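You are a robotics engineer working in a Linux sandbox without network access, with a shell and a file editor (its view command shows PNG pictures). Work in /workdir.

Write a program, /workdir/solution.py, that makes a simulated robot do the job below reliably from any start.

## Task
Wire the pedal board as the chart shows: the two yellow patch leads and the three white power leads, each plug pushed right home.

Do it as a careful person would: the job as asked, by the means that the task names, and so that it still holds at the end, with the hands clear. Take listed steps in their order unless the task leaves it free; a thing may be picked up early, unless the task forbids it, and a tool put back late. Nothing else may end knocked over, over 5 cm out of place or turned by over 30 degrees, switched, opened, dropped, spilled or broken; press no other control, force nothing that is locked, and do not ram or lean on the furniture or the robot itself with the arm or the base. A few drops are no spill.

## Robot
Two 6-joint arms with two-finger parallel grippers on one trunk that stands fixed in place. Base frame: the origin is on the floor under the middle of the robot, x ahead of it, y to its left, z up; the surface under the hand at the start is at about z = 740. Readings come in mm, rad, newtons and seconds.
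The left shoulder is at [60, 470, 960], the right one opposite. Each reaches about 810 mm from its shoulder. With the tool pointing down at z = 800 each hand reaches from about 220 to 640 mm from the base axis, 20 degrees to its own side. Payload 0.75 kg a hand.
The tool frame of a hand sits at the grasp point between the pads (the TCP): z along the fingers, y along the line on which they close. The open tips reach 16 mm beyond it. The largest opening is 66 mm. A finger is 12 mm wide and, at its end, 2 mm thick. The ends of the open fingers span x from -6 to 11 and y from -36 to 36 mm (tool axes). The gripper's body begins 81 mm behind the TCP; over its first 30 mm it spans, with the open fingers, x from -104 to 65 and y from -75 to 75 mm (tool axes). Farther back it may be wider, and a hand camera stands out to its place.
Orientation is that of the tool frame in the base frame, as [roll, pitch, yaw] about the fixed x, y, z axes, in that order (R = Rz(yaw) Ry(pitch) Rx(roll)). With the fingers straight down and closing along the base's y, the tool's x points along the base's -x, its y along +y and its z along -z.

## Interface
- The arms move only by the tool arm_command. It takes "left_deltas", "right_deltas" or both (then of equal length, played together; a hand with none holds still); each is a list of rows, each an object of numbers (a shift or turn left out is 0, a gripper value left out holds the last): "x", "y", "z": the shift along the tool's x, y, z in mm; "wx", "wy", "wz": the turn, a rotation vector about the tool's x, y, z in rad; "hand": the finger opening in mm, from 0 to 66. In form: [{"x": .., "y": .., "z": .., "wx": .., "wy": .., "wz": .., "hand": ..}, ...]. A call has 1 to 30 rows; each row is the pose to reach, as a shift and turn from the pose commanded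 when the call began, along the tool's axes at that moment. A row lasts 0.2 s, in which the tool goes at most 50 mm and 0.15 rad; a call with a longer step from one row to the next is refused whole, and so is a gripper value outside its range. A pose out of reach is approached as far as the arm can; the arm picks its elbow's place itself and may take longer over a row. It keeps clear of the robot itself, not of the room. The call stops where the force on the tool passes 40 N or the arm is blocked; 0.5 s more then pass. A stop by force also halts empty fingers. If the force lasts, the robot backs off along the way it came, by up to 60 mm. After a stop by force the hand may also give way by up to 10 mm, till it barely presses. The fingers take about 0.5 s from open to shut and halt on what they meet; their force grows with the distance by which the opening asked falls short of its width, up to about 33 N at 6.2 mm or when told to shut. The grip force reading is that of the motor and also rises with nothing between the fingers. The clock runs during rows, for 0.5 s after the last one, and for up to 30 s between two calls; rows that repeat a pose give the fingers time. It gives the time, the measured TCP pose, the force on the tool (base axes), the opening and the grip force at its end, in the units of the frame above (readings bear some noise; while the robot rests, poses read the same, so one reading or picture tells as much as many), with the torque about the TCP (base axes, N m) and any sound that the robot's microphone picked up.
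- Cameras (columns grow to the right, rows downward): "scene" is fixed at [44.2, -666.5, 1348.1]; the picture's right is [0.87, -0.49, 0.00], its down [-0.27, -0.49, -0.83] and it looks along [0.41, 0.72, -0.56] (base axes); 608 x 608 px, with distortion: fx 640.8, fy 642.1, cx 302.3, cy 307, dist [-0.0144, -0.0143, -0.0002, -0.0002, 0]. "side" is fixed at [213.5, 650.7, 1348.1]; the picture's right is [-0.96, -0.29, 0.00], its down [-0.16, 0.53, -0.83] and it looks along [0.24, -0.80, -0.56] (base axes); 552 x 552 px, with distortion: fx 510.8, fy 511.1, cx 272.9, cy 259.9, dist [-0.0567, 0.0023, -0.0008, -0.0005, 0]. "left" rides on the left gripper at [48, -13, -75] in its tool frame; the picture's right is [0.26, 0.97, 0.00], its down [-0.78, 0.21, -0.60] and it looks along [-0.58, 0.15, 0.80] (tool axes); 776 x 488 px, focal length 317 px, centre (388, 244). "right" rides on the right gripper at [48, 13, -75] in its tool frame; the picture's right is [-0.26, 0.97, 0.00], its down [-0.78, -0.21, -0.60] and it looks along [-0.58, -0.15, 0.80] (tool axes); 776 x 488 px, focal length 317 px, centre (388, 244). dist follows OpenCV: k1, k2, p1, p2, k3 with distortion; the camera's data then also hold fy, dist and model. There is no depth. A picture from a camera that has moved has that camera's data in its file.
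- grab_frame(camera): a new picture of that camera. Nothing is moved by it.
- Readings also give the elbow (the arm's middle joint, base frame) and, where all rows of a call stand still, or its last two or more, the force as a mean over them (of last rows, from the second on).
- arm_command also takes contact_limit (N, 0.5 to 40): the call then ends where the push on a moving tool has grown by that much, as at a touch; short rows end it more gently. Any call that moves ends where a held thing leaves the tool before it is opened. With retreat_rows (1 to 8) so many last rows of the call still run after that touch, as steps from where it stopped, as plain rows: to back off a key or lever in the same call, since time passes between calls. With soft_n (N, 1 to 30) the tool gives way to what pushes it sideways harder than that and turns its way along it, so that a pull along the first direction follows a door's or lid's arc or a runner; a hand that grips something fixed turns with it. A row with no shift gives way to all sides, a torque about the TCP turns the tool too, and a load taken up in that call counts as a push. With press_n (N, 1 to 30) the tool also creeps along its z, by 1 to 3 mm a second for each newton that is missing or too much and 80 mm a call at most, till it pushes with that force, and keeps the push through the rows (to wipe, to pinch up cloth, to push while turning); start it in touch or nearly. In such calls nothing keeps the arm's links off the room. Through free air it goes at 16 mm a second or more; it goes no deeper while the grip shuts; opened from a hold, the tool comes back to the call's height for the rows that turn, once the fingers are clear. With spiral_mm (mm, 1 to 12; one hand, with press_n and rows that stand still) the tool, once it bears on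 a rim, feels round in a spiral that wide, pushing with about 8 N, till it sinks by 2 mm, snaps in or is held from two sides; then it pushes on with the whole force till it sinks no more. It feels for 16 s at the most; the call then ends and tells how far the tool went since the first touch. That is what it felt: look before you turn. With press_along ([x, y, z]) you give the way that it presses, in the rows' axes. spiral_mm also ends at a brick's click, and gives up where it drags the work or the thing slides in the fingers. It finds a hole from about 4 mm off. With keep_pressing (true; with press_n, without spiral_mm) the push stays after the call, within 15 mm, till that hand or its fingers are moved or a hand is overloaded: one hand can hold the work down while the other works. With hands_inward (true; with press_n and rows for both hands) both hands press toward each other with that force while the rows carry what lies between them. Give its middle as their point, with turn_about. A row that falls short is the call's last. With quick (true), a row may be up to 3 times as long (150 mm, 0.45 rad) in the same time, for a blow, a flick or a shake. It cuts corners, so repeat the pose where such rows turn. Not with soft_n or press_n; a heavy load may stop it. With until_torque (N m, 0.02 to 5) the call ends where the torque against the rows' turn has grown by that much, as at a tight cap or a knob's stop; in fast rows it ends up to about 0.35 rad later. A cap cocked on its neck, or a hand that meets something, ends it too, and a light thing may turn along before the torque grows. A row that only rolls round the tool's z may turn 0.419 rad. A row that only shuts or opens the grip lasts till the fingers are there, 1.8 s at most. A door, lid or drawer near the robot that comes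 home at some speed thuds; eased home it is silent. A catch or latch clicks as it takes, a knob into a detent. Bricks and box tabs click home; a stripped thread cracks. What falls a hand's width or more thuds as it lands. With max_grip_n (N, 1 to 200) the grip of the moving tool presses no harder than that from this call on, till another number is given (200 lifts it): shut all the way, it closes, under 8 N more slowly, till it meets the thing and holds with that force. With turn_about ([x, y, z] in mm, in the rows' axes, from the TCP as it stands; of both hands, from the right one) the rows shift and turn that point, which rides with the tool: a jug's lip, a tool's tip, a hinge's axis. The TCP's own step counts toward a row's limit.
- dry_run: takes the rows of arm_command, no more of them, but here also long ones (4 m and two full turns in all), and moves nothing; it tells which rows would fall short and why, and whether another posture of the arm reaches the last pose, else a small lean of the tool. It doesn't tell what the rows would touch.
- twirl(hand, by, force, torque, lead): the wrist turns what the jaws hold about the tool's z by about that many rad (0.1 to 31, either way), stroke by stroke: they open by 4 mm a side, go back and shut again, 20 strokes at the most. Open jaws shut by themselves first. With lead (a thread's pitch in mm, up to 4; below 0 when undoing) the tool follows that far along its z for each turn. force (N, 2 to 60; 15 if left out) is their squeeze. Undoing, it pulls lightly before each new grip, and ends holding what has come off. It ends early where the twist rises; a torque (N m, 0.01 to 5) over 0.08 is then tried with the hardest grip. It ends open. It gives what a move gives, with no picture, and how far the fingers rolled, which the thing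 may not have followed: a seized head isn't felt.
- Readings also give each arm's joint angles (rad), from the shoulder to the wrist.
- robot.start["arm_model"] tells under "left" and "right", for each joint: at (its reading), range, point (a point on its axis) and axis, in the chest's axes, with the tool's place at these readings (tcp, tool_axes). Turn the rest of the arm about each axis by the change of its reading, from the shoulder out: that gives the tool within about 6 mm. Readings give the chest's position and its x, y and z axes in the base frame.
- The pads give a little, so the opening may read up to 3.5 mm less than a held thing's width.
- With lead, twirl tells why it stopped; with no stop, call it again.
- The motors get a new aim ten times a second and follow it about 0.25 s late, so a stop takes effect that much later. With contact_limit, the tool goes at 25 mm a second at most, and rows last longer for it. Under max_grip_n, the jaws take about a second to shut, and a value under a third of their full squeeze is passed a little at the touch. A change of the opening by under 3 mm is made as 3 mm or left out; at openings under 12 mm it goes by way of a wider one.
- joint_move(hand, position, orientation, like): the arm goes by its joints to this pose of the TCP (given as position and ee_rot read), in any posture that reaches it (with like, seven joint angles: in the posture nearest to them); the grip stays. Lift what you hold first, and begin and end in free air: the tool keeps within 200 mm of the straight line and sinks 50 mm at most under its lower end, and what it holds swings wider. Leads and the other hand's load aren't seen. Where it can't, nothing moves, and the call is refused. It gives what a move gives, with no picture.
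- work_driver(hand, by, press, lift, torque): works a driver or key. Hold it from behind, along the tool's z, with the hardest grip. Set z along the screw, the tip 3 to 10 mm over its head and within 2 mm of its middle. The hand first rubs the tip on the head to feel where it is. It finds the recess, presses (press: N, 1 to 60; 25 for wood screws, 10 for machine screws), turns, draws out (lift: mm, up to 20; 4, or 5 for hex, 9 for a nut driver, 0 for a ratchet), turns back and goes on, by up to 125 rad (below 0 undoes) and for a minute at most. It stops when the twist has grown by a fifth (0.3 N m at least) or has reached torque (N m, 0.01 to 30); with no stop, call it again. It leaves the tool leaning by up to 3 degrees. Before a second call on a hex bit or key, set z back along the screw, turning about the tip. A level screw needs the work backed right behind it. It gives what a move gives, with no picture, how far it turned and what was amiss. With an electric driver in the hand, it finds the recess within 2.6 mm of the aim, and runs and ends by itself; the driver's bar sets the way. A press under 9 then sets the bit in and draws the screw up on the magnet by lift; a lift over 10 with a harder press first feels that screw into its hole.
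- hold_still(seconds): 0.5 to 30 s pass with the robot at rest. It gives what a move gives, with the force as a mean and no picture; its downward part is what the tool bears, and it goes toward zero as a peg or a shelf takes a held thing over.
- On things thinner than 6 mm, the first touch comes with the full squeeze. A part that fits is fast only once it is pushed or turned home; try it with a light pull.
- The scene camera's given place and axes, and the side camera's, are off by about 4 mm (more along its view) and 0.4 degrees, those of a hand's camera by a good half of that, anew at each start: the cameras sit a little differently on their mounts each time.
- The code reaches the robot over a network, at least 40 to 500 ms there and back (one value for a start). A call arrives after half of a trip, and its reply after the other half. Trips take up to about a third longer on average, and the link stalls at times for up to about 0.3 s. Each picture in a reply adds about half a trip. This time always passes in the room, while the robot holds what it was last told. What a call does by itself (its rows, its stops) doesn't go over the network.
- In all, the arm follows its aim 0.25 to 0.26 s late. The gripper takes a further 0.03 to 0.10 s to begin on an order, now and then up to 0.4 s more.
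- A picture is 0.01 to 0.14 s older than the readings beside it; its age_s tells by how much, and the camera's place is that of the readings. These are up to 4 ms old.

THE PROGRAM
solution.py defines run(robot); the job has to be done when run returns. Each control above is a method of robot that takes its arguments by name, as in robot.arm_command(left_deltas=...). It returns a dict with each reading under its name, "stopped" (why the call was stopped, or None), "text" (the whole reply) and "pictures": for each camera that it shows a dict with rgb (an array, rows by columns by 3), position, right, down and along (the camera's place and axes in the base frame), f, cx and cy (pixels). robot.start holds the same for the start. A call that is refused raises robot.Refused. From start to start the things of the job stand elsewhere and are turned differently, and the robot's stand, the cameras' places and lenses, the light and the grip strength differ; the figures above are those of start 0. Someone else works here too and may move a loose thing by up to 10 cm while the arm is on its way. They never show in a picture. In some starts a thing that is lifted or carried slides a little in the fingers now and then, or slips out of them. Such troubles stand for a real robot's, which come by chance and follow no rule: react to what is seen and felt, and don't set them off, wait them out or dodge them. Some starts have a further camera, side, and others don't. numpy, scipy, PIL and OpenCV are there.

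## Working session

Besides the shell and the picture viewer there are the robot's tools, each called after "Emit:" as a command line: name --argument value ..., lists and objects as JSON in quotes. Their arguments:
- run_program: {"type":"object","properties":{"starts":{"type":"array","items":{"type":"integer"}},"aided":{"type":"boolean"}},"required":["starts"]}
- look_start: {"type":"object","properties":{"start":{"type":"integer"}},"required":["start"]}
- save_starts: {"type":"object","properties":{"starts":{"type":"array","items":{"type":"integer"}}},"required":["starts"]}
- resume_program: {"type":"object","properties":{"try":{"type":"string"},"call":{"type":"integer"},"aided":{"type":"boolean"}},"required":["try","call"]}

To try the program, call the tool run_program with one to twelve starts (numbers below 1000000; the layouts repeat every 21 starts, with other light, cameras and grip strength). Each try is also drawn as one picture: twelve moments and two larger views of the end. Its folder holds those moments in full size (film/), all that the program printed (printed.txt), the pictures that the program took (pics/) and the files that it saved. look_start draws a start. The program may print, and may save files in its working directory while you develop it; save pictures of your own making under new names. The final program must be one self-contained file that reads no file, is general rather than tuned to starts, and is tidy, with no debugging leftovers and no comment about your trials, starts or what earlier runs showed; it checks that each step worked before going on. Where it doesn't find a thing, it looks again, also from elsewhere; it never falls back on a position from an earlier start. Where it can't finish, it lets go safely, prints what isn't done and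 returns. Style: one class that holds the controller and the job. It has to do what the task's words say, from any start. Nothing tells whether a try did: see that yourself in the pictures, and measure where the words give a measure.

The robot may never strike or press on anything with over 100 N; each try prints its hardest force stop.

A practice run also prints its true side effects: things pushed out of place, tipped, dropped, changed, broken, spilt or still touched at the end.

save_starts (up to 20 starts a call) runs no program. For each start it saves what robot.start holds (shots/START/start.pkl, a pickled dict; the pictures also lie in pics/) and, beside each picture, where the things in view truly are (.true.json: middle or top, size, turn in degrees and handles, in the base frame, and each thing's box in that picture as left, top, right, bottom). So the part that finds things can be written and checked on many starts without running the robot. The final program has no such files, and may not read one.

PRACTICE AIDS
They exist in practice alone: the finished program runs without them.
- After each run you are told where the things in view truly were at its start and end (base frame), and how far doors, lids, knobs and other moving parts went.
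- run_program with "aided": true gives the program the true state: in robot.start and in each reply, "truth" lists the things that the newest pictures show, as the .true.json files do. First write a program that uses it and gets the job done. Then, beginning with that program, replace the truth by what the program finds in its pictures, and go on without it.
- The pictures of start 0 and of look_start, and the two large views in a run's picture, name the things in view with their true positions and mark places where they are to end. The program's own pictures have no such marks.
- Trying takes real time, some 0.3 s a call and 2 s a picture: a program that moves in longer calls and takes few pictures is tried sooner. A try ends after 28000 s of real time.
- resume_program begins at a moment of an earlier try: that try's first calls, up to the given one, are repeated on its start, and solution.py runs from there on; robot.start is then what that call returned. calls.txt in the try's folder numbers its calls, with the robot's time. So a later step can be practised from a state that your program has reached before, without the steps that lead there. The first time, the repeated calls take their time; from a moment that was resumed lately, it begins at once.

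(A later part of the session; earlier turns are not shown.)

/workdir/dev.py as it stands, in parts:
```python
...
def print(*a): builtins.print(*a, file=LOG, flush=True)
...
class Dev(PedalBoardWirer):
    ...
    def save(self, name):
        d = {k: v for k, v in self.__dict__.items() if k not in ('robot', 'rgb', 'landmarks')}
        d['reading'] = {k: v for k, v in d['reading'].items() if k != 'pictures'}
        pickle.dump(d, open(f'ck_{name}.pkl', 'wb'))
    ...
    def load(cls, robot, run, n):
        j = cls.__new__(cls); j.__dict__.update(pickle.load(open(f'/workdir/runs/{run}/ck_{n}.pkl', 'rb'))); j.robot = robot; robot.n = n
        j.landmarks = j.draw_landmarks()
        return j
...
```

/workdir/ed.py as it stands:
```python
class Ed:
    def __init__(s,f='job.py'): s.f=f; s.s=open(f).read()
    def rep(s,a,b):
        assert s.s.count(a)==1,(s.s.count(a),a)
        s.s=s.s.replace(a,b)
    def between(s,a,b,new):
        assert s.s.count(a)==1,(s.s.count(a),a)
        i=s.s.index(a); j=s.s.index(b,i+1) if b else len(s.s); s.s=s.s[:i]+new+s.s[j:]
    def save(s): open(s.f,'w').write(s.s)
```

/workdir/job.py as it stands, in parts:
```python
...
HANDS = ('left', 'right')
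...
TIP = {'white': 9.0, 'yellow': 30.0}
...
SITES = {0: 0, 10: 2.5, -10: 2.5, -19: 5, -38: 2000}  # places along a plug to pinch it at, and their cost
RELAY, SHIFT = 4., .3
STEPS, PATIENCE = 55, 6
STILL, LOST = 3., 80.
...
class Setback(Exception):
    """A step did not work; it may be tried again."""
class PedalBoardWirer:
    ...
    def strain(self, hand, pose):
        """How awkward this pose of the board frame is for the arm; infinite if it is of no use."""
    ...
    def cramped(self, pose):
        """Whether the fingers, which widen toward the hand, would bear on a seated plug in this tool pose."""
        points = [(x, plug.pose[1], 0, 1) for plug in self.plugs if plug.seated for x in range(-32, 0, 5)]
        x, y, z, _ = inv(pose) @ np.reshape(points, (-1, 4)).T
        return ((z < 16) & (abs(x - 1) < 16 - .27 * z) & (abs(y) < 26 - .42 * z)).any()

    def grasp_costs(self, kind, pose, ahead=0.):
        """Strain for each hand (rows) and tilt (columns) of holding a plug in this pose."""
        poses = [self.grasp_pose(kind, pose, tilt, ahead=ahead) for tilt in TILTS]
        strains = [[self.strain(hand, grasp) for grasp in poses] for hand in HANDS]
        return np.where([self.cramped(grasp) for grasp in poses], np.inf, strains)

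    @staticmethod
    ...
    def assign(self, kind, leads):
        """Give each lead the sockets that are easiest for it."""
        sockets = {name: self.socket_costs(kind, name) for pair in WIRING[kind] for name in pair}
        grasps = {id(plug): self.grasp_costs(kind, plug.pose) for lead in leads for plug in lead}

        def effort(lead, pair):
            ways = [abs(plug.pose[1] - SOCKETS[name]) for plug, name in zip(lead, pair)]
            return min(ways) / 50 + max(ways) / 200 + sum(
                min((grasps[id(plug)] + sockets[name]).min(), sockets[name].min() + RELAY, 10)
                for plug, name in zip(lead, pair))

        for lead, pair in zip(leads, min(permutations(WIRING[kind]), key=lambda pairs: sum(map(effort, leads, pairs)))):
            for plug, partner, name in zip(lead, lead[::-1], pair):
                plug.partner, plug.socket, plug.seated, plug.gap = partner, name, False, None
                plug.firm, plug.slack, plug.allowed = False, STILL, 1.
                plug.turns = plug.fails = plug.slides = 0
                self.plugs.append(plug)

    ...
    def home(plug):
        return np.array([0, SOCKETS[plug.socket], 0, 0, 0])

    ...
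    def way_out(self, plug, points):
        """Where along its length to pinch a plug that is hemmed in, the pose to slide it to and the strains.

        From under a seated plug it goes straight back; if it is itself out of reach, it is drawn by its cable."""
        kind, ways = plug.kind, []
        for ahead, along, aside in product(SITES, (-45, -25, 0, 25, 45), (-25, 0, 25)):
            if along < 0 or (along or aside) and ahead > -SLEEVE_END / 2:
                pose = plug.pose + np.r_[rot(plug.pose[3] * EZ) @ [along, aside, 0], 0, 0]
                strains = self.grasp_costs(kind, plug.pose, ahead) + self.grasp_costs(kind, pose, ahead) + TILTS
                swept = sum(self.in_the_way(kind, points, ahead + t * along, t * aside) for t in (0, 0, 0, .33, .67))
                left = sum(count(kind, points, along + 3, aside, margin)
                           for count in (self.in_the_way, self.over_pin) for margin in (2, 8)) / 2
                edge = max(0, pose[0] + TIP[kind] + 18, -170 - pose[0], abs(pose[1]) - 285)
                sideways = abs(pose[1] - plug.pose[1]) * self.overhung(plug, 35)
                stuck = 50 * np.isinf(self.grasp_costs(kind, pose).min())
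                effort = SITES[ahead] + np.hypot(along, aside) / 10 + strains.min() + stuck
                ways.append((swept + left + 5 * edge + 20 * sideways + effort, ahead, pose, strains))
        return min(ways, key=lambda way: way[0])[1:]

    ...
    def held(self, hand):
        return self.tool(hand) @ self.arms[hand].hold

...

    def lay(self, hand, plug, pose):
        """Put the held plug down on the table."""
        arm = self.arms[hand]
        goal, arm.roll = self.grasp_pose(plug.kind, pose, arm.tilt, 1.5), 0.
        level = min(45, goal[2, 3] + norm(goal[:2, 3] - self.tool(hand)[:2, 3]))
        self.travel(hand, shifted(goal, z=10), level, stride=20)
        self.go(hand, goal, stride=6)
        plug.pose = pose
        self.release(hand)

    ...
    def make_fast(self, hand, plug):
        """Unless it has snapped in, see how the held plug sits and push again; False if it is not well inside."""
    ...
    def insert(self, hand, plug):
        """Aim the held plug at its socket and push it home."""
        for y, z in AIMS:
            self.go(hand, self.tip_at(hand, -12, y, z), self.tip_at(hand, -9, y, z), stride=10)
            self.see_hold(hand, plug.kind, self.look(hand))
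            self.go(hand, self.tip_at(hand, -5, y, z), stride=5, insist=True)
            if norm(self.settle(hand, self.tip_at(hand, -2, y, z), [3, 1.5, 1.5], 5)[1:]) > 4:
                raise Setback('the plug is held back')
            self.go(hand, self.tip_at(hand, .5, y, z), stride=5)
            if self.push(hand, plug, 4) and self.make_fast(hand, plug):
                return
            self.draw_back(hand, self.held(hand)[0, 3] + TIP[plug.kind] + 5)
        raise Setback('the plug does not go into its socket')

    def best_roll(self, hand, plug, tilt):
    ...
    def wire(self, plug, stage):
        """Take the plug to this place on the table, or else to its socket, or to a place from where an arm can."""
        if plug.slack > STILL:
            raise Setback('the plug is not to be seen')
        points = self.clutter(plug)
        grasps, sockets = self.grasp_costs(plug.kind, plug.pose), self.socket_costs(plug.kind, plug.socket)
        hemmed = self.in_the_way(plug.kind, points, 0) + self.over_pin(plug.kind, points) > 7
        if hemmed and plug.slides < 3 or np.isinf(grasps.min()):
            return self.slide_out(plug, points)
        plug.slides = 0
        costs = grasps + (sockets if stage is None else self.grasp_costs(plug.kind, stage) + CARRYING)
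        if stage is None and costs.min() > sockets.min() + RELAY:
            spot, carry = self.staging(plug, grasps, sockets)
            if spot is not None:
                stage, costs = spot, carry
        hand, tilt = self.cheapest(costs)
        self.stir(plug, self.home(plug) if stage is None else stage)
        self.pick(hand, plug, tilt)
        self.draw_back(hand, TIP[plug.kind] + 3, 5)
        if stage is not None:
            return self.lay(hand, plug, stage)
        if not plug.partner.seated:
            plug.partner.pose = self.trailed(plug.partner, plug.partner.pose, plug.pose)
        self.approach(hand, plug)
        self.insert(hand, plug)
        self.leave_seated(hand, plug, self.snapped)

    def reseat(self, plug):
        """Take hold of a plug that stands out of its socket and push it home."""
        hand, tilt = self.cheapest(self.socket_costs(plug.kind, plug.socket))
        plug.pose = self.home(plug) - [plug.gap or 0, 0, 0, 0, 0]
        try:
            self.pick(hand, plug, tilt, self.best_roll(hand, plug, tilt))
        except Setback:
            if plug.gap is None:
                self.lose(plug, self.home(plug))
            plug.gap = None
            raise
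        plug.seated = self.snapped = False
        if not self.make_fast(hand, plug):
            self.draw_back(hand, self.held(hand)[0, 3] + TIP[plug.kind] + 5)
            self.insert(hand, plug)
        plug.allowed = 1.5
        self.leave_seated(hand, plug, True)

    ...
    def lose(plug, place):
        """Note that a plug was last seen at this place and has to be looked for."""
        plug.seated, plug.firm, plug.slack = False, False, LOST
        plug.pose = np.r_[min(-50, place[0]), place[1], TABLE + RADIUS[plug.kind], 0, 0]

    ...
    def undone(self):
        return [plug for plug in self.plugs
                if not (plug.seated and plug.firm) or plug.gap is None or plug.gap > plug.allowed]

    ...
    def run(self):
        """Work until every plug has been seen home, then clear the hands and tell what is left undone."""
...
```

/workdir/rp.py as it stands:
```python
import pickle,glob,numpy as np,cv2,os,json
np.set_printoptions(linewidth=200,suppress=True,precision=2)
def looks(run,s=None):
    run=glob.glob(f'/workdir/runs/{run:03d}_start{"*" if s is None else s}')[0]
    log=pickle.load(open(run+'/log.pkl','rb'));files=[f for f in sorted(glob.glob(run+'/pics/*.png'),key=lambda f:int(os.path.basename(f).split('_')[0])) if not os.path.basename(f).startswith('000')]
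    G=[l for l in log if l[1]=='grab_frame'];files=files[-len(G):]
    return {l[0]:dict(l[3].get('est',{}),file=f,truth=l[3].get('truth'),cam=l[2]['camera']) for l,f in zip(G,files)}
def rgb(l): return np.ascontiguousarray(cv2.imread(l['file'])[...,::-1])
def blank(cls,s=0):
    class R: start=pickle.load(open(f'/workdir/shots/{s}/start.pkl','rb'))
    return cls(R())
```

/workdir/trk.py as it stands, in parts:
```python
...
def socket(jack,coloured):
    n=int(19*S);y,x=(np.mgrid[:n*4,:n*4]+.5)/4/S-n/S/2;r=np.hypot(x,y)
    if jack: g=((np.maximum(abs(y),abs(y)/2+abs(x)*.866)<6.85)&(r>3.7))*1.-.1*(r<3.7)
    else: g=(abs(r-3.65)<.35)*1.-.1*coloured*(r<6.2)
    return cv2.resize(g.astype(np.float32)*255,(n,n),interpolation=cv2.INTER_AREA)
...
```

View /workdir/tmp/m.png

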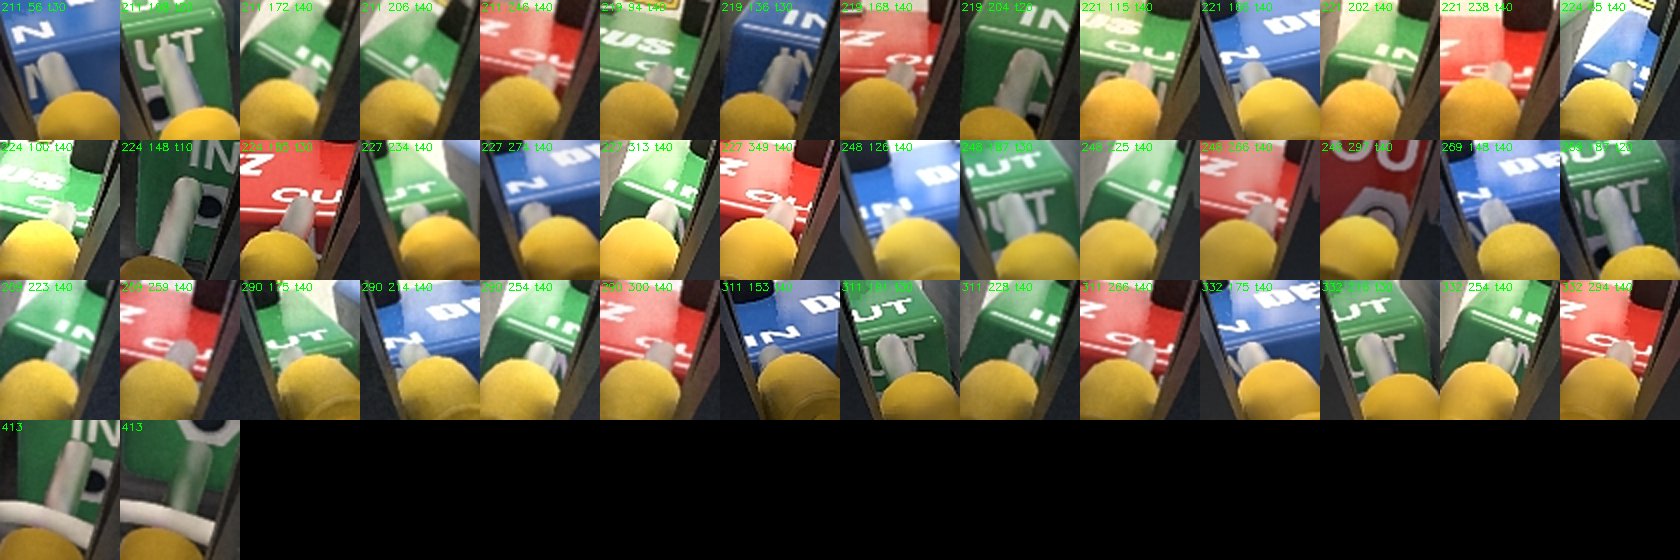

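```bash
cd /workdir; cat > e14b.py <<'E'
from ed import Ed
e=Ed('job.py')
e.rep("RELAY, SHIFT = 4., .3\n","RELAY, SHIFT, CRAMPED = 4., .3, 3000.\n")
e.rep("""        strains = [[self.strain(hand, grasp) for grasp in poses] for hand in HANDS]
        return np.where([self.cramped(grasp) for grasp in poses], np.inf, strains)
""","""        strains = np.array([[self.strain(hand, grasp) for grasp in poses] for hand in HANDS])
        return strains + [CRAMPED * self.cramped(grasp) for grasp in poses]
""")
e.rep("stuck = 50 * np.isinf(self.grasp_costs(kind, pose).min())","stuck = 50 * (self.grasp_costs(kind, pose).min() >= CRAMPED)")
e.rep("        if hemmed and plug.slides < 3 or np.isinf(grasps.min()):","        if (hemmed or grasps.min() >= CRAMPED) and plug.slides < 3 or np.isinf(grasps.min()):")
e.rep('''        """Take hold of a plug that stands out of its socket and push it home."""
''','''        """Take hold of a plug that stands out of its socket and push it home; if that was of no use, pull it out."""
''')
e.rep("""        if not self.make_fast(hand, plug):
            self.draw_back(hand, self.held(hand)[0, 3] + TIP[plug.kind] + 5)
            self.insert(hand, plug)
        plug.allowed = 1.5
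""","""        if plug.pushed and (plug.gap or 0) > 2.5:
            self.withdraw(hand)
            raise Setback('something keeps the plug from going home')
        if not self.make_fast(hand, plug):
            self.withdraw(hand)
            self.insert(hand, plug)
        plug.pushed = True
""")
e.rep("""                return
            self.draw_back(hand, self.held(hand)[0, 3] + TIP[plug.kind] + 5)
""","""                return
            self.withdraw(hand)
""")
e.rep("""    def lay(self, hand, plug, pose):""","""    def withdraw(self, hand):
        \"\"\"Pull the held plug out of its socket.\"\"\"
        self.draw_back(hand, self.held(hand)[0, 3] + TIP[self.arms[hand].plug.kind] + 5)

    def lay(self, hand, plug, pose):""")
e.rep("plug.firm, plug.slack, plug.allowed = False, STILL, 1.","plug.firm, plug.pushed, plug.slack = False, False, STILL")
e.rep("plug.gap > plug.allowed]","plug.gap > (1.5 if plug.pushed else 1)]")
e.rep("plug.seated, plug.firm, plug.slack = False, False, LOST","plug.seated, plug.firm, plug.pushed, plug.slack = False, False, False, LOST")
e.save()
E
python3 e14b.py; grep -n "allowed" job.py dev.py; awk 'length>120' job.py; cat > exp4.py <<'E'
class Hook(Dev):
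    armed = True; now = False
    def over_pin(self, *a, **k): return 0 if self.now else super().over_pin(*a, **k)
    def draw_back(self, hand, way, up=0.): return super().draw_back(hand, 0 if self.now and up else way, up)
    def wire(self, plug, stage):
        self.now = self.armed and plug.socket == 'CHORUS IN' and stage is None
        if self.now: self.armed = False; print('! FORCED HOOK')
        try: return super().wire(plug, stage)
        finally: self.now = False
def experiment(robot):
    Hook(robot).run()
E
cat job.py dev.py exp4.py > solution.py; python3 - <<'E'
import pickle,numpy as np
log=pickle.load(open('/workdir/runs/033_start211/log.pkl','rb'))
for l in log:
    if 177<=l[0]<=182: print(l[0],l[3].get('left_joint angles'),l[3].get('left_contact_force'),l[3].get('left_moment'),l[3].get('left_elbow'))
E
```

```text
177 [1.073, 0.977, 0.0, 1.068, -0.871, 0.71, 1.85] [-2.7, 5.3, 1.8] [-0.08, 0.01, -0.08] [194.9, 222.2, 1078.1]
178 [1.066, 0.979, 0.0, 1.066, -0.86, 0.7, 1.834] [-3.3, 4.1, 1.2] [0.06, -0.03, 0.04] [196.0, 223.1, 1078.0]
179 [1.063, 0.983, 0.0, 1.058, -0.857, 0.703, 1.831] [-6.3, 4.3, 1.7] [-0.06, -0.06, -0.1] [197.1, 223.1, 1077.1]
180 [1.061, 0.983, 0.0, 1.056, -0.862, 0.7, 1.827] [-5.3, -1.2, -0.9] [0.02, 0.13, -0.1] [197.9, 223.1, 1076.9]
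181 [1.054, 0.984, 0.0, 1.054, -0.864, 0.693, 1.82] [0.0, 0.3, -1.9] [-0.16, 0.08, -0.15] [200.0, 224.0, 1075.9]
182 [1.11, 0.948, 0.0, 1.15, -0.916, 0.7, 1.927] [3.6, -6.8, -3.3] [-0.06, 0.05, -0.03] [184.1, 221.1, 1087.0]
```

Emit:
run_program --starts '[413,203,434,455,476,497]' --aided true

```text
start 413: the program ran to its end; ended at 1241 s after 553 calls; force stops 0; side effects: none; picture: runs/036_start413/film.png
truly, at the start (base frame, mm): yellow patch lead middle [315.0, 273.0, 743.0]; yellow patch plug middle [421.0, 234.0, 747.0], turned 57.0 degrees; yellow patch plug middle [395.0, 193.0, 747.0], turned 57.0 degrees; yellow patch lead middle [332.0, 37.0, 743.0]; yellow patch plug middle [445.0, 34.0, 747.0], turned 76.0 degrees; yellow patch plug middle [434.0, -12.0, 747.0], turned 76.0 degrees; white power lead middle [304.0, 361.0, 742.0]; white power plug middle [417.0, 353.0, 745.0], turned 74.0 degrees; white power plug middle [404.0, 307.0, 745.0], turned 74.0 degrees; white power lead middle [368.0, 127.0, 742.0]; white power plug middle [480.0, 146.0, 745.0], turned 87.0 degrees; white power plug middle [477.0, 98.0, 745.0], turned 87.0 degrees; white power lead middle [368.0, -173.0, 742.0]; white power plug middle [457.0, -102.0, 745.0], turned 116.0 degrees; white power plug middle [478.0, -146.0, 745.0], turned 116.0 degrees; blue-tipped pole piece middle [416.0, 505.0, 754.0], turned -90.0 degrees
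truly, at the end (base frame, mm): yellow patch lead middle [458.0, 218.0, 766.0]; yellow patch plug middle [562.0, 303.0, 786.0], turned 87.0 degrees; yellow patch plug middle [552.0, 124.0, 786.0], turned 86.0 degrees; yellow patch lead middle [438.0, 26.0, 765.0]; yellow patch plug middle [547.0, 44.0, 786.0], turned 87.0 degrees; yellow patch plug middle [544.0, -6.0, 786.0], turned 87.0 degrees; white power lead middle [444.0, 303.0, 764.0]; white power plug middle [554.0, 344.0, 786.0], turned 87.0 degrees; white power plug middle [549.0, 254.0, 786.0], turned 87.0 degrees; white power lead middle [471.0, 87.0, 745.0]; white power plug middle [530.0, 183.0, 746.0], turned -18.0 degrees; white power plug middle [529.0, -9.0, 746.0], turned -161.0 degrees; white power lead middle [452.0, 90.0, 772.0]; white power plug middle [547.0, 214.0, 786.0], turned 87.0 degrees; white power plug middle [532.0, -46.0, 786.0], turned 87.0 degrees; brown flat box left front ear middle [410.0, -362.0, 741.0], turned to -0.0 degrees (shut 90.0, open 0.0)
truly, parts that move: brown flat box inner wall turns from 90 (shut) to 0 (open) degrees: -0 at the start, -0 to -0 on the way, -0 at the end; brown flat box left front ear turns from 90 (shut) to 0 (open) degrees: -0 at the start, -0 to -0 on the way, -0 at the end

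start 203: the program ran to its end; ended at 1265 s after 547 calls; force stops 0; side effects: none; picture: runs/036_start203/film.png
truly, at the start (base frame, mm): yellow patch lead middle [315.0, 273.0, 743.0]; yellow patch plug middle [421.0, 234.0, 747.0], turned 57.0 degrees; yellow patch plug middle [395.0, 193.0, 747.0], turned 57.0 degrees; yellow patch lead middle [332.0, 37.0, 743.0]; yellow patch plug middle [445.0, 34.0, 747.0], turned 76.0 degrees; yellow patch plug middle [434.0, -13.0, 747.0], turned 76.0 degrees; white power lead middle [304.0, 360.0, 742.0]; white power plug middle [417.0, 353.0, 745.0], turned 74.0 degrees; white power plug middle [404.0, 307.0, 745.0], turned 74.0 degrees; white power lead middle [368.0, 127.0, 742.0]; white power plug middle [480.0, 146.0, 745.0], turned 87.0 degrees; white power plug middle [477.0, 98.0, 745.0], turned 87.0 degrees; white power lead middle [368.0, -173.0, 742.0]; white power plug middle [457.0, -103.0, 745.0], turned 116.0 degrees; white power plug middle [478.0, -146.0, 745.0], turned 116.0 degrees; blue-tipped pole piece middle [416.0, 505.0, 754.0], turned -90.0 degrees
truly, at the end (base frame, mm): yellow patch lead middle [446.0, 221.0, 764.0]; yellow patch plug middle [550.0, 305.0, 786.0], turned 87.0 degrees; yellow patch plug middle [538.0, 125.0, 786.0], turned 87.0 degrees; yellow patch lead middle [428.0, 23.0, 766.0]; yellow patch plug middle [537.0, 46.0, 786.0], turned 87.0 degrees; yellow patch plug middle [535.0, -4.0, 786.0], turned 87.0 degrees; white power lead middle [433.0, 305.0, 764.0]; white power plug middle [542.0, 346.0, 786.0], turned 87.0 degrees; white power plug middle [538.0, 256.0, 786.0], turned 87.0 degrees; white power lead middle [495.0, 94.0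, 777.0]; white power plug middle [539.0, 177.0, 754.0], turned 12.0 degrees; white power plug middle [522.0, -13.0, 746.0], turned -169.0 degrees; white power lead middle [444.0, 92.0, 765.0]; white power plug middle [535.0, 215.0, 786.0], turned 88.0 degrees; white power plug middle [522.0, -43.0, 787.0], turned 84.0 degrees; brown flat box left front ear middle [410.0, -362.0, 741.0], turned to -0.0 degrees (shut 90.0, open 0.0)
truly, parts that move: brown flat box inner wall turns from 90 (shut) to 0 (open) degrees: -0 at the start, -0 to -0 on the way, -0 at the end; brown flat box left front ear turns from 90 (shut) to 0 (open) degrees: -0 at the start, -0 to -0 on the way, -0 at the end

start 434: the program ran to its end; ended at 1466 s after 602 calls; force stops 1, the hardest at 46 N; side effects: none; picture: runs/036_start434/film.png
truly, at the start (base frame, mm): yellow patch lead middle [315.0, 273.0, 743.0]; yellow patch plug middle [421.0, 234.0, 747.0], turned 57.0 degrees; yellow patch plug middle [395.0, 193.0, 747.0], turned 57.0 degrees; yellow patch lead middle [332.0, 37.0, 743.0]; yellow patch plug middle [445.0, 34.0, 747.0], turned 76.0 degrees; yellow patch plug middle [434.0, -13.0, 747.0], turned 76.0 degrees; white power lead middle [304.0, 360.0, 742.0]; white power plug middle [417.0, 353.0, 745.0], turned 74.0 degrees; white power plug middle [404.0, 307.0, 745.0], turned 74.0 degrees; white power lead middle [368.0, 127.0, 742.0]; white power plug middle [480.0, 146.0, 745.0], turned 87.0 degrees; white power plug middle [477.0, 98.0, 745.0], turned 87.0 degrees; white power lead middle [368.0, -173.0, 742.0]; white power plug middle [457.0, -103.0, 745.0], turned 116.0 degrees; white power plug middle [478.0, -146.0,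 745.0], turned 116.0 degrees; blue-tipped pole piece middle [416.0, 505.0, 754.0], turned -90.0 degrees
truly, at the end (base frame, mm): yellow patch lead middle [463.0, 209.0, 774.0]; yellow patch plug middle [558.0, 299.0, 786.0], turned 89.0 degrees; yellow patch plug middle [554.0, 120.0, 786.0], turned 89.0 degrees; yellow patch lead middle [442.0, 16.0, 769.0]; yellow patch plug middle [552.0, 40.0, 786.0], turned 89.0 degrees; yellow patch plug middle [551.0, -10.0, 786.0], turned 88.0 degrees; white power lead middle [440.0, 301.0, 766.0]; white power plug middle [549.0, 340.0, 786.0], turned 89.0 degrees; white power plug middle [547.0, 250.0, 786.0], turned 88.0 degrees; white power lead middle [447.0, 119.0, 763.0]; white power plug middle [545.0, 170.0, 786.0], turned -91.0 degrees; white power plug middle [542.0, 80.0, 786.0], turned -92.0 degrees; white power lead middle [456.0, 82.0, 772.0]; white power plug middle [546.0, 210.0, 786.0], turned 89.0 degrees; white power plug middle [539.0, -50.0, 786.0], turned 88.0 degrees; brown flat box left front ear middle [410.0, -362.0, 741.0], turned to -0.0 degrees (shut 90.0, open 0.0)
truly, parts that move: brown flat box inner wall turns from 90 (shut) to 0 (open) degrees: -0 at the start, -0 to -0 on the way, -0 at the end; brown flat box left front ear turns from 90 (shut) to 0 (open) degrees: -0 at the start, -0 to -0 on the way, -0 at the end

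start 455: the program ran to its end; ended at 1265 s after 569 calls; force stops 0; side effects: none; picture: runs/036_start455/film.png
truly, at the start (base frame, mm): yellow patch lead middle [315.0, 273.0, 743.0]; yellow patch plug middle [421.0, 234.0, 747.0], turned 57.0 degrees; yellow patch plug middle [395.0, 193.0, 747.0], turned 57.0 degrees; yellow patch lead middle [332.0, 37.0, 743.0]; yellow patch plug middle [445.0, 34.0, 747.0], turned 76.0 degrees; yellow patch plug middle [434.0, -13.0, 747.0], turned 76.0 degrees; white power lead middle [304.0, 360.0, 742.0]; white power plug middle [417.0, 353.0, 745.0], turned 74.0 degrees; white power plug middle [404.0, 307.0, 745.0], turned 74.0 degrees; white power lead middle [368.0, 127.0, 742.0]; white power plug middle [480.0, 146.0, 745.0], turned 87.0 degrees; white power plug middle [477.0, 98.0, 745.0], turned 87.0 degrees; white power lead middle [368.0, -173.0, 742.0]; white power plug middle [457.0, -103.0, 745.0], turned 116.0 degrees; white power plug middle [478.0, -146.0, 745.0], turned 116.0 degrees; blue-tipped pole piece middle [416.0, 505.0, 754.0], turned -90.0 degrees
truly, at the end (base frame, mm): yellow patch lead middle [444.0, 227.0, 763.0]; yellow patch plug middle [548.0, 307.0, 786.0], turned 87.0 degrees; yellow patch plug middle [535.0, 127.0, 786.0], turned 87.0 degrees; yellow patch lead middle [424.0, 29.0, 765.0]; yellow patch plug middle [533.0, 47.0, 786.0], turned 87.0 degrees; yellow patch plug middle [530.0, -3.0, 786.0], turned 87.0 degrees; white power lead middle [431.0, 307.0, 765.0]; white power plug middle [540.0, 347.0, 786.0], turned 87.0 degrees; white power plug middle [535.0, 257.0, 786.0], turned 87.0 degrees; white power lead middle [504.0, 62.0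, 789.0]; white power plug middle [537.0, 185.0, 754.0], turned 21.0 degrees; white power plug middle [525.0, 88.0, 786.0], turned -93.0 degrees; white power lead middle [439.0, 91.0, 771.0]; white power plug middle [533.0, 217.0, 787.0], turned 88.0 degrees; white power plug middle [517.0, -42.0, 786.0], turned 86.0 degrees; brown flat box left front ear middle [410.0, -362.0, 741.0], turned to -0.0 degrees (shut 90.0, open 0.0)
truly, parts that move: brown flat box inner wall turns from 90 (shut) to 0 (open) degrees: -0 at the start, -0 to -0 on the way, -0 at the end; brown flat box left front ear turns from 90 (shut) to 0 (open) degrees: -0 at the start, -0 to -0 on the way, -0 at the end

start 476: the program ran to its end; ended at 1307 s after 572 calls; force stops 0; side effects: none; picture: runs/036_start476/film.png
truly, at the start (base frame, mm): yellow patch lead middle [315.0, 273.0, 743.0]; yellow patch plug middle [421.0, 234.0, 747.0], turned 57.0 degrees; yellow patch plug middle [395.0, 193.0, 747.0], turned 57.0 degrees; yellow patch lead middle [332.0, 37.0, 743.0]; yellow patch plug middle [445.0, 34.0, 747.0], turned 76.0 degrees; yellow patch plug middle [434.0, -12.0, 747.0], turned 76.0 degrees; white power lead middle [304.0, 361.0, 742.0]; white power plug middle [417.0, 353.0, 745.0], turned 74.0 degrees; white power plug middle [404.0, 307.0, 745.0], turned 74.0 degrees; white power lead middle [368.0, 127.0, 742.0]; white power plug middle [480.0, 146.0, 745.0], turned 87.0 degrees; white power plug middle [477.0, 98.0, 745.0], turned 87.0 degrees; white power lead middle [368.0, -173.0, 742.0]; white power plug middle [457.0, -102.0, 745.0], turned 116.0 degrees; white power plug middle [478.0, -146.0, 745.0], turned 116.0 degrees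; pedal board middle [613.0, 143.0, 782.0], turned -91.0 degrees
truly, at the end (base frame, mm): yellow patch lead middle [457.0, 212.0, 767.0]; yellow patch plug middle [559.0, 299.0, 786.0], turned 89.0 degrees; yellow patch plug middle [556.0, 119.0, 786.0], turned 89.0 degrees; yellow patch lead middle [446.0, 14.0, 768.0]; yellow patch plug middle [555.0, 39.0, 786.0], turned 89.0 degrees; yellow patch plug middle [554.0, -11.0, 786.0], turned 89.0 degrees; white power lead middle [441.0, 293.0, 765.0]; white power plug middle [549.0, 339.0, 786.0], turned 90.0 degrees; white power plug middle [548.0, 249.0, 786.0], turned 89.0 degrees; white power lead middle [443.0, 125.0, 772.0]; white power plug middle [546.0, 169.0, 786.0], turned -90.0 degrees; white power plug middle [545.0, 79.0, 786.0], turned -92.0 degrees; white power lead middle [459.0, 79.0, 772.0]; white power plug middle [547.0, 209.0, 786.0], turned 90.0 degrees; white power plug middle [543.0, -50.0, 786.0], turned 88.0 degrees; brown flat box left front ear middle [410.0, -362.0, 741.0], turned to -0.0 degrees (shut 90.0, open 0.0)
truly, parts that move: brown flat box inner wall turns from 90 (shut) to 0 (open) degrees: -0 at the start, -0 to -0 on the way, -0 at the end; brown flat box left front ear turns from 90 (shut) to 0 (open) degrees: -0 at the start, -0 to -0 on the way, -0 at the end

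start 497: the program ran to its end; ended at 1121 s after 581 calls; force stops 0; side effects: none; picture: runs/036_start497/film.png
truly, at the start (base frame, mm): yellow patch lead middle [315.0, 273.0, 743.0]; yellow patch plug middle [421.0, 234.0, 747.0], turned 57.0 degrees; yellow patch plug middle [395.0, 193.0, 747.0], turned 57.0 degrees; yellow patch lead middle [332.0, 37.0, 743.0]; yellow patch plug middle [445.0, 34.0, 747.0], turned 76.0 degrees; yellow patch plug middle [434.0, -13.0, 747.0], turned 76.0 degrees; white power lead middle [304.0, 360.0, 742.0]; white power plug middle [417.0, 353.0, 745.0], turned 74.0 degrees; white power plug middle [404.0, 307.0, 745.0], turned 74.0 degrees; white power lead middle [368.0, 127.0, 742.0]; white power plug middle [480.0, 146.0, 745.0], turned 87.0 degrees; white power plug middle [477.0, 98.0, 745.0], turned 87.0 degrees; white power lead middle [368.0, -173.0, 742.0]; white power plug middle [457.0, -103.0, 745.0], turned 116.0 degrees; white power plug middle [478.0, -146.0, 745.0], turned 116.0 degrees; red-tipped pole piece middle [380.0, 505.0, 754.0], turned -90.0 degrees
truly, at the end (base frame, mm): yellow patch lead middle [456.0, 212.0, 767.0]; yellow patch plug middle [558.0, 299.0, 786.0], turned 89.0 degrees; yellow patch plug middle [554.0, 120.0, 786.0], turned 88.0 degrees; yellow patch lead middle [446.0, 19.0, 763.0]; yellow patch plug middle [552.0, 40.0, 786.0], turned 89.0 degrees; yellow patch plug middle [551.0, -10.0, 786.0], turned 89.0 degrees; white power lead middle [440.0, 297.0, 764.0]; white power plug middle [549.0, 340.0, 786.0], turned 89.0 degrees; white power plug middle [547.0, 250.0, 786.0], turned 88.0 degrees; white power lead middle [449.0, 138.0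, 765.0]; white power plug middle [545.0, 170.0, 786.0], turned -91.0 degrees; white power plug middle [543.0, 80.0, 786.0], turned -91.0 degrees; white power lead middle [455.0, 82.0, 771.0]; white power plug middle [546.0, 210.0, 786.0], turned 89.0 degrees; white power plug middle [539.0, -50.0, 786.0], turned 88.0 degrees; brown flat box left front ear middle [410.0, -362.0, 741.0], turned to -0.0 degrees (shut 90.0, open 0.0)
truly, parts that move: brown flat box inner wall turns from 90 (shut) to 0 (open) degrees: -0 at the start, -0 to -0 on the way, -0 at the end; brown flat box left front ear turns from 90 (shut) to 0 (open) degrees: -0 at the start, -0 to -0 on the way, -0 at the end
```

```bash
cd /workdir; for s in 413 203 434 455 476 497; do echo == $s; awk '/FORCED HOOK/{p=1} p' runs/036_start$s/log.txt | grep "^WIRE\|^RESEAT\|^! SLIDE\|^! STOP\|^Setback\|^ LAY" | sed 's/ real [0-9]*//; s/the force on the tool passed its limit//; s/(the readings.*//' | awk '{k=$1$3$4$5} /^Setback.*reach/{r++; next} /^WIRE/{if(k==last){next}; last=k} {print} END{print "reach x" r}' | cut -c1-60 | tr '\n' ';' | cut -c1-900; echo; grep "  loose" runs/036_start$s/log.txt | tail -1; done; grep -B8 "^! STOP" runs/036_start434/log.txt | grep -v "look\|seen" | cut -c1-150
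```

```text
== 413
WIRE 120 CHORUS IN -25.0;RESEAT 174 CHORUS IN 3.208682360172188;RESEAT 203 CHORUS IN 2.5128885546616253;Setback: something keeps the plug from going home; LAY 214 [-60.0 -25.5 -39.0 0.0 0.0];! SLIDE 224 CHORUS IN site 0 by [-27 22];WIRE 282 FUZZ OUT 155.0;WIRE 326 POWER 18 V 25.0;! SLIDE 328 POWER 18 V site 0 by [13 -50];! SLIDE 330 POWER 18 V site 0 by [12 -50];! SLIDE 332 POWER 18 V site 0 by [12 -50];WIRE 332 POWER 9 V 105.0;WIRE 360 FUZZ 9 V 195.0;WIRE 389 CHORUS 18 V -65.0;! SLIDE 391 CHORUS 18 V site 0 by [-40 32];! SLIDE 393 CHORUS 18 V site 0 by [-41 32];! SLIDE 395 CHORUS 18 V site 0 by [-40 32];WIRE 395 POWER 18 V 25.0;! SLIDE 397 POWER 18 V site 0 by [13 -50];! SLIDE 399 POWER 18 V site 0 by [12 -50];! SLIDE 401 POWER 18 V site 0 by [12 -50];WIRE 401 CHORUS 18 V -65.0;! SLIDE 403 CHORUS 18 V site 0 by [-41 32];! SLIDE 405 CHORUS 18 V site 0 by [-40 32];! SLIDE 407 CHORUS 18 V 

  loose w[-25 46 75]>25 w[-12 -171 292]>-65
== 203
WIRE 118 CHORUS IN -25.0;RESEAT 181 CHORUS IN 3.176006902249162;RESEAT 212 CHORUS IN 2.9891217952734728;Setback: something keeps the plug from going home; LAY 222 [-60.0 -25.8 -39.0 0.0 0.0];Setback: the arm did not get there;RESEAT 228 CHORUS IN 21.495133960316245;WIRE 258 FUZZ OUT 155.0;WIRE 309 POWER 18 V 25.0;! SLIDE 311 POWER 18 V site 0 by [44 -26];WIRE 311 POWER 9 V 105.0;WIRE 339 FUZZ 9 V 195.0;WIRE 367 POWER 18 V 25.0;! SLIDE 369 POWER 18 V site 0 by [45 -26];! SLIDE 371 POWER 18 V site 0 by [45 -26];WIRE 371 CHORUS 18 V -65.0;! SLIDE 374 CHORUS 18 V site 0 by [-38 35];! SLIDE 376 CHORUS 18 V site 0 by [-38 35];! SLIDE 378 CHORUS 18 V site 0 by [-38 35];WIRE 378 POWER 18 V 25.0;! SLIDE 381 POWER 18 V site 0 by [45 -26];! SLIDE 383 POWER 18 V site 0 by [44 -26];! SLIDE 385 POWER 18 V site 0 by [45 -26];WIRE 385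 POWER 12 V 65.0; LAY 396 [-160.0 -185.0 -40.5 0.5 0.0];WIRE 436 POWER

  loose w[-9 39 122]>25 w[-12 -177 284]>-65
== 434
WIRE 130 CHORUS IN -25.0;RESEAT 178 CHORUS IN 2.728601030972135;RESEAT 202 CHORUS IN 3.0850555920743408;Setback: something keeps the plug from going home; LAY 211 [-60.0 -25.5 -39.0 0.0 0.0];WIRE 219 POWER 18 V 25.0 SHIFT;! SLIDE 221 POWER 18 V site 0 by [-1 -51];WIRE 221 CHORUS IN -25.0;! SLIDE 223 CHORUS IN site 0 by [-26 24];WIRE 276 FUZZ OUT 155.0;WIRE 314 CHORUS 18 V -65.0;! SLIDE 316 CHORUS 18 V site -38 by [-34 8];! STOP 322 stopped in row 3 (left hand):  at 46 N ;Setback: stopped in row 3 (left hand):  at 46 N ;WIRE 329 POWER 9 V 105.0;WIRE 357 FUZZ 9 V 195.0;WIRE 384 CHORUS 18 V -65.0;! SLIDE 386 CHORUS 18 V site -38 by [-24 38];! SLIDE 400 CHORUS 18 V site -10 by [-35 7];WIRE 441 POWER 18 V 25.0;! SLIDE 443 POWER 18 V site -19 by [-17 19];! SLIDE 459 POWER 18 V site -38 by [-35 2];Setback: something is in the way of the fingers;WIRE 513 POWER 12 V 65.0; LAY 524 [-160.0 -80.0 -4

  loose w[-161 -77 64]>65
== 455
WIRE 122 CHORUS IN -25.0;RESEAT 171 CHORUS IN 4.129974888730255;RESEAT 200 CHORUS IN 4.1746482716679845;Setback: something keeps the plug from going home;! STOP 209 stopped in row 4 (left hand): the held thing left;Setback: stopped in row 4 (left hand): the held thing left t;RESEAT 214 CHORUS IN 8.04999918083085;WIRE 245 FUZZ OUT 155.0;WIRE 287 POWER 9 V 105.0;WIRE 316 FUZZ 9 V 195.0;WIRE 343 CHORUS 18 V -65.0;! SLIDE 345 CHORUS 18 V site -19 by [-51 -3];! SLIDE 361 CHORUS 18 V site -19 by [-35 -7];! SLIDE 377 CHORUS 18 V site -10 by [-28 -22];WIRE 418 POWER 18 V 25.0;! SLIDE 420 POWER 18 V site 0 by [42 -30];! SLIDE 422 POWER 18 V site 0 by [42 -29];! SLIDE 424 POWER 18 V site 0 by [42 -29];! SLIDE 426 POWER 18 V site 0 by [42 -29];!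 SLIDE 428 POWER 18 V site 0 by [42 -29];! SLIDE 430 POWER 18 V site 0 by [42 -29];WIRE 430 POWER 12 V 65.0; LAY 441 [-160.0 -185.0 -40.5 0.5 0.0];WIRE 447 

  loose w[-9 46 117]>25
== 476
WIRE 124 CHORUS IN -25.0;RESEAT 168 CHORUS IN 3.59093828245285;RESEAT 191 CHORUS IN 3.228438649408263;Setback: something keeps the plug from going home; LAY 200 [-60.0 -25.2 -39.0 0.0 0.0];! SLIDE 208 CHORUS IN site 0 by [-27 23];! SLIDE 226 CHORUS IN site 10 by [-3 25];WIRE 242 POWER 18 V 25.0 SHIFT; LAY 252 [-56.8 74.5 -40.5 0.6 0.0];WIRE 260 CHORUS IN -25.0;! SLIDE 262 CHORUS IN site 10 by [24 6];WIRE 278 FUZZ OUT 155.0;WIRE 317 CHORUS 18 V -65.0;WIRE 351 CHORUS IN -25.0;WIRE 386 POWER 18 V 25.0; LAY 396 [-70.0 55.0 -40.5 0.6 0.0];WIRE 429 POWER 9 V 105.0;WIRE 456 FUZZ 9 V 195.0;WIRE 484 POWER 12 V 65.0; LAY 494 [-160.0 -80.0 -40.5 1.0 0.0];WIRE 505 DELAY 12 V -195.0;WIRE 535 POWER 12 V 65.0;reach x;

  loose w[-159 -74 63]>65
== 497
WIRE 120 CHORUS IN -25.0;RESEAT 181 CHORUS IN 3.024459086969564;WIRE 198 FUZZ OUT 155.0;WIRE 232 POWER 9 V 105.0;WIRE 263 FUZZ 9 V 195.0;WIRE 289 POWER 18 V 25.0;! SLIDE 291 POWER 18 V site 0 by [44 -27];! SLIDE 293 POWER 18 V site 0 by [44 -27];! SLIDE 295 POWER 18 V site 0 by [44 -27];WIRE 295 CHORUS 18 V -65.0;! SLIDE 297 CHORUS 18 V site 0 by [-28 43];RESEAT 297 CHORUS IN 3.8481846486536164;Setback: something keeps the plug from going home; LAY 307 [-60.0 -25.3 -39.0 0.0 0.0];WIRE 317 CHORUS IN -25.0;! SLIDE 319 CHORUS IN site 0 by [-26 37];WIRE 370 CHORUS 18 V -65.0;! SLIDE 372 CHORUS 18 V site -38 by [-35 -1];! SLIDE 390 CHORUS 18 V site -19 by [-35 -3];WIRE 403 POWER 12 V 65.0; LAY 415 [-130.0 -125.0 -40.5 0.8 0.0];WIRE 424 DELAY 12 V -195.0;WIRE 454 POWER 12 V 65.0;WIRE 485 POWER 18 V 25.0;WIRE 515 CHORUS 18 V -65.0;Setback: something is in the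 way of the fingers;! SLIDE 531 CHOR

  loose w[-88 -77 281]>-65
     fit white [-5.6 -137.0 -40.5] [301.8 -0.1] 0.93
  clutter 316 0 pin 0
! SLIDE 316 CHORUS 18 V site -38 by [-34 8]
     fit white [-8.3 -140.5 -40.1] [301.8 -3.5] 0.91
     fit white [-6.4 -143.0 -41.1] [299.2 4.0] 0.55
! STOP 322 stopped in row 3 (left hand): the force on the tool passed its limit at 46 N (the readings are from after the stop); the commanded pose is 
```

```bash
cd /workdir; python3 - <<'E'
from rp import *
T=[]
for s in (413,203,455):
    L=looks(36,s); ns=[n for n in L if 'camera' in L[n] and L[n]['tool'][2,3]>100]
    for y in (50,-110):
        n=min(ns[-25:],key=lambda n:abs(L[n]['camera'][1,3]-y)+.3*abs(L[n]['camera'][0,3]+170))
        I=np.ascontiguousarray(cv2.resize(rgb(L[n])[::-1,::-1,::-1][130:,130:650],None,fx=1.05,fy=1.05)); cv2.putText(I,f"{s} {n}",(5,20),0,.7,(0,255,0),2); T.append(I)
cv2.imwrite('tmp/m.png',np.vstack([np.hstack(T[0::2]),np.hstack(T[1::2])]))
E
```

```text
(no output)
```

View /workdir/tmp/m.png

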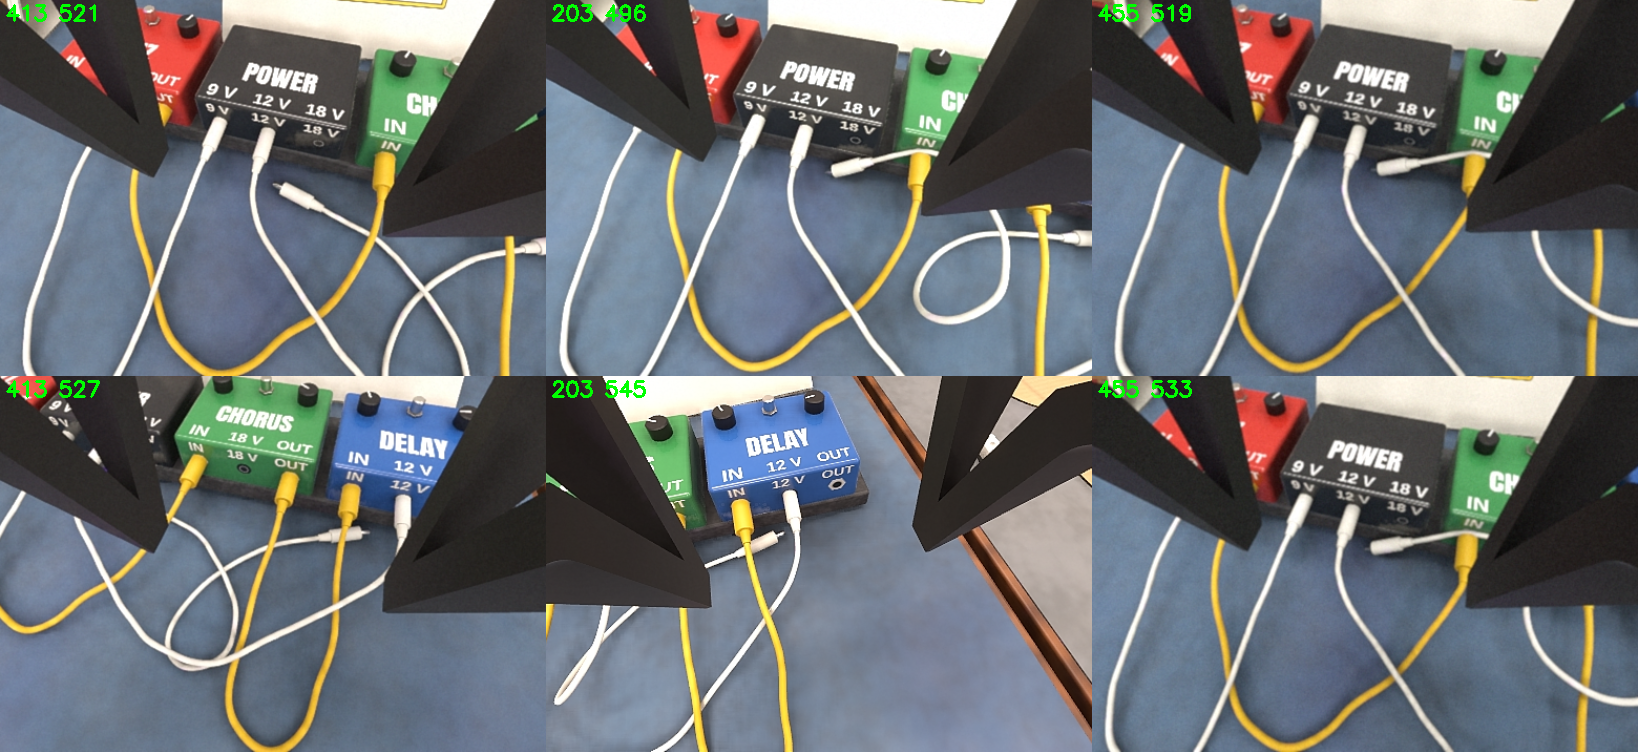

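```bash
cd /workdir && ls && ls old && wc -l job.py && ls runs | tail -5
```

```text
a10.py
a11.py
a12.py
a4.py
a5.py
a6.py
a7.py
a8.py
a9.py
c1.py
c2.py
c3.py
c4.py
cl.py
cl2.py
cm.py
d1.py
dev.py
e1.py
e10.py
e11.py
e12.py
e13.py
e13b.py
e13c.py
e14.py
e14b.py
e2.py
e3.py
e4.py
e5.py
e6.py
e7.py
e8.py
e9.py
ed.py
exp.py
exp2.py
exp3.py
exp4.py
fm.py
gn.py
gp.py
hk.py
job.py
kin.py
lay.py
lg.py
lm.py
mont.py
o1.py
od.py
off.py
old
ov.sh
p1.py
p203.py
pics
pin.py
pin2.py
pin3.py
pin4.py
pin5.py
pin6.py
pin7.py
pm.py
pp.py
rp.py
runs
s1.py
s2.py
shots
sl.py
solution.py
st.py
start0
t1.py
t2.py
t211.py
t211b.py
t211c.py
t221.py
t221b.py
t3.py
t4.py
t413.py
t5.py
t6.py
tmp
tr.py
trk.py
v.py
a1.py
a2.py
a3.py
c1.py
c2.py
c3.py
c4.py
c5.py
c6.py
c7.py
job_v1.py
job_v10.py
job_v11.py
job_v12.py
job_v13.py
job_v2.py
job_v3.py
job_v4.py
job_v5.py
job_v6.py
job_v7.py
job_v8.py
job_v9.py
p1.py
sfm.py
solution_v10.py
solution_v13.py
v1.py
1352 job.py
036_start413
036_start434
036_start455
036_start476
036_start497
```

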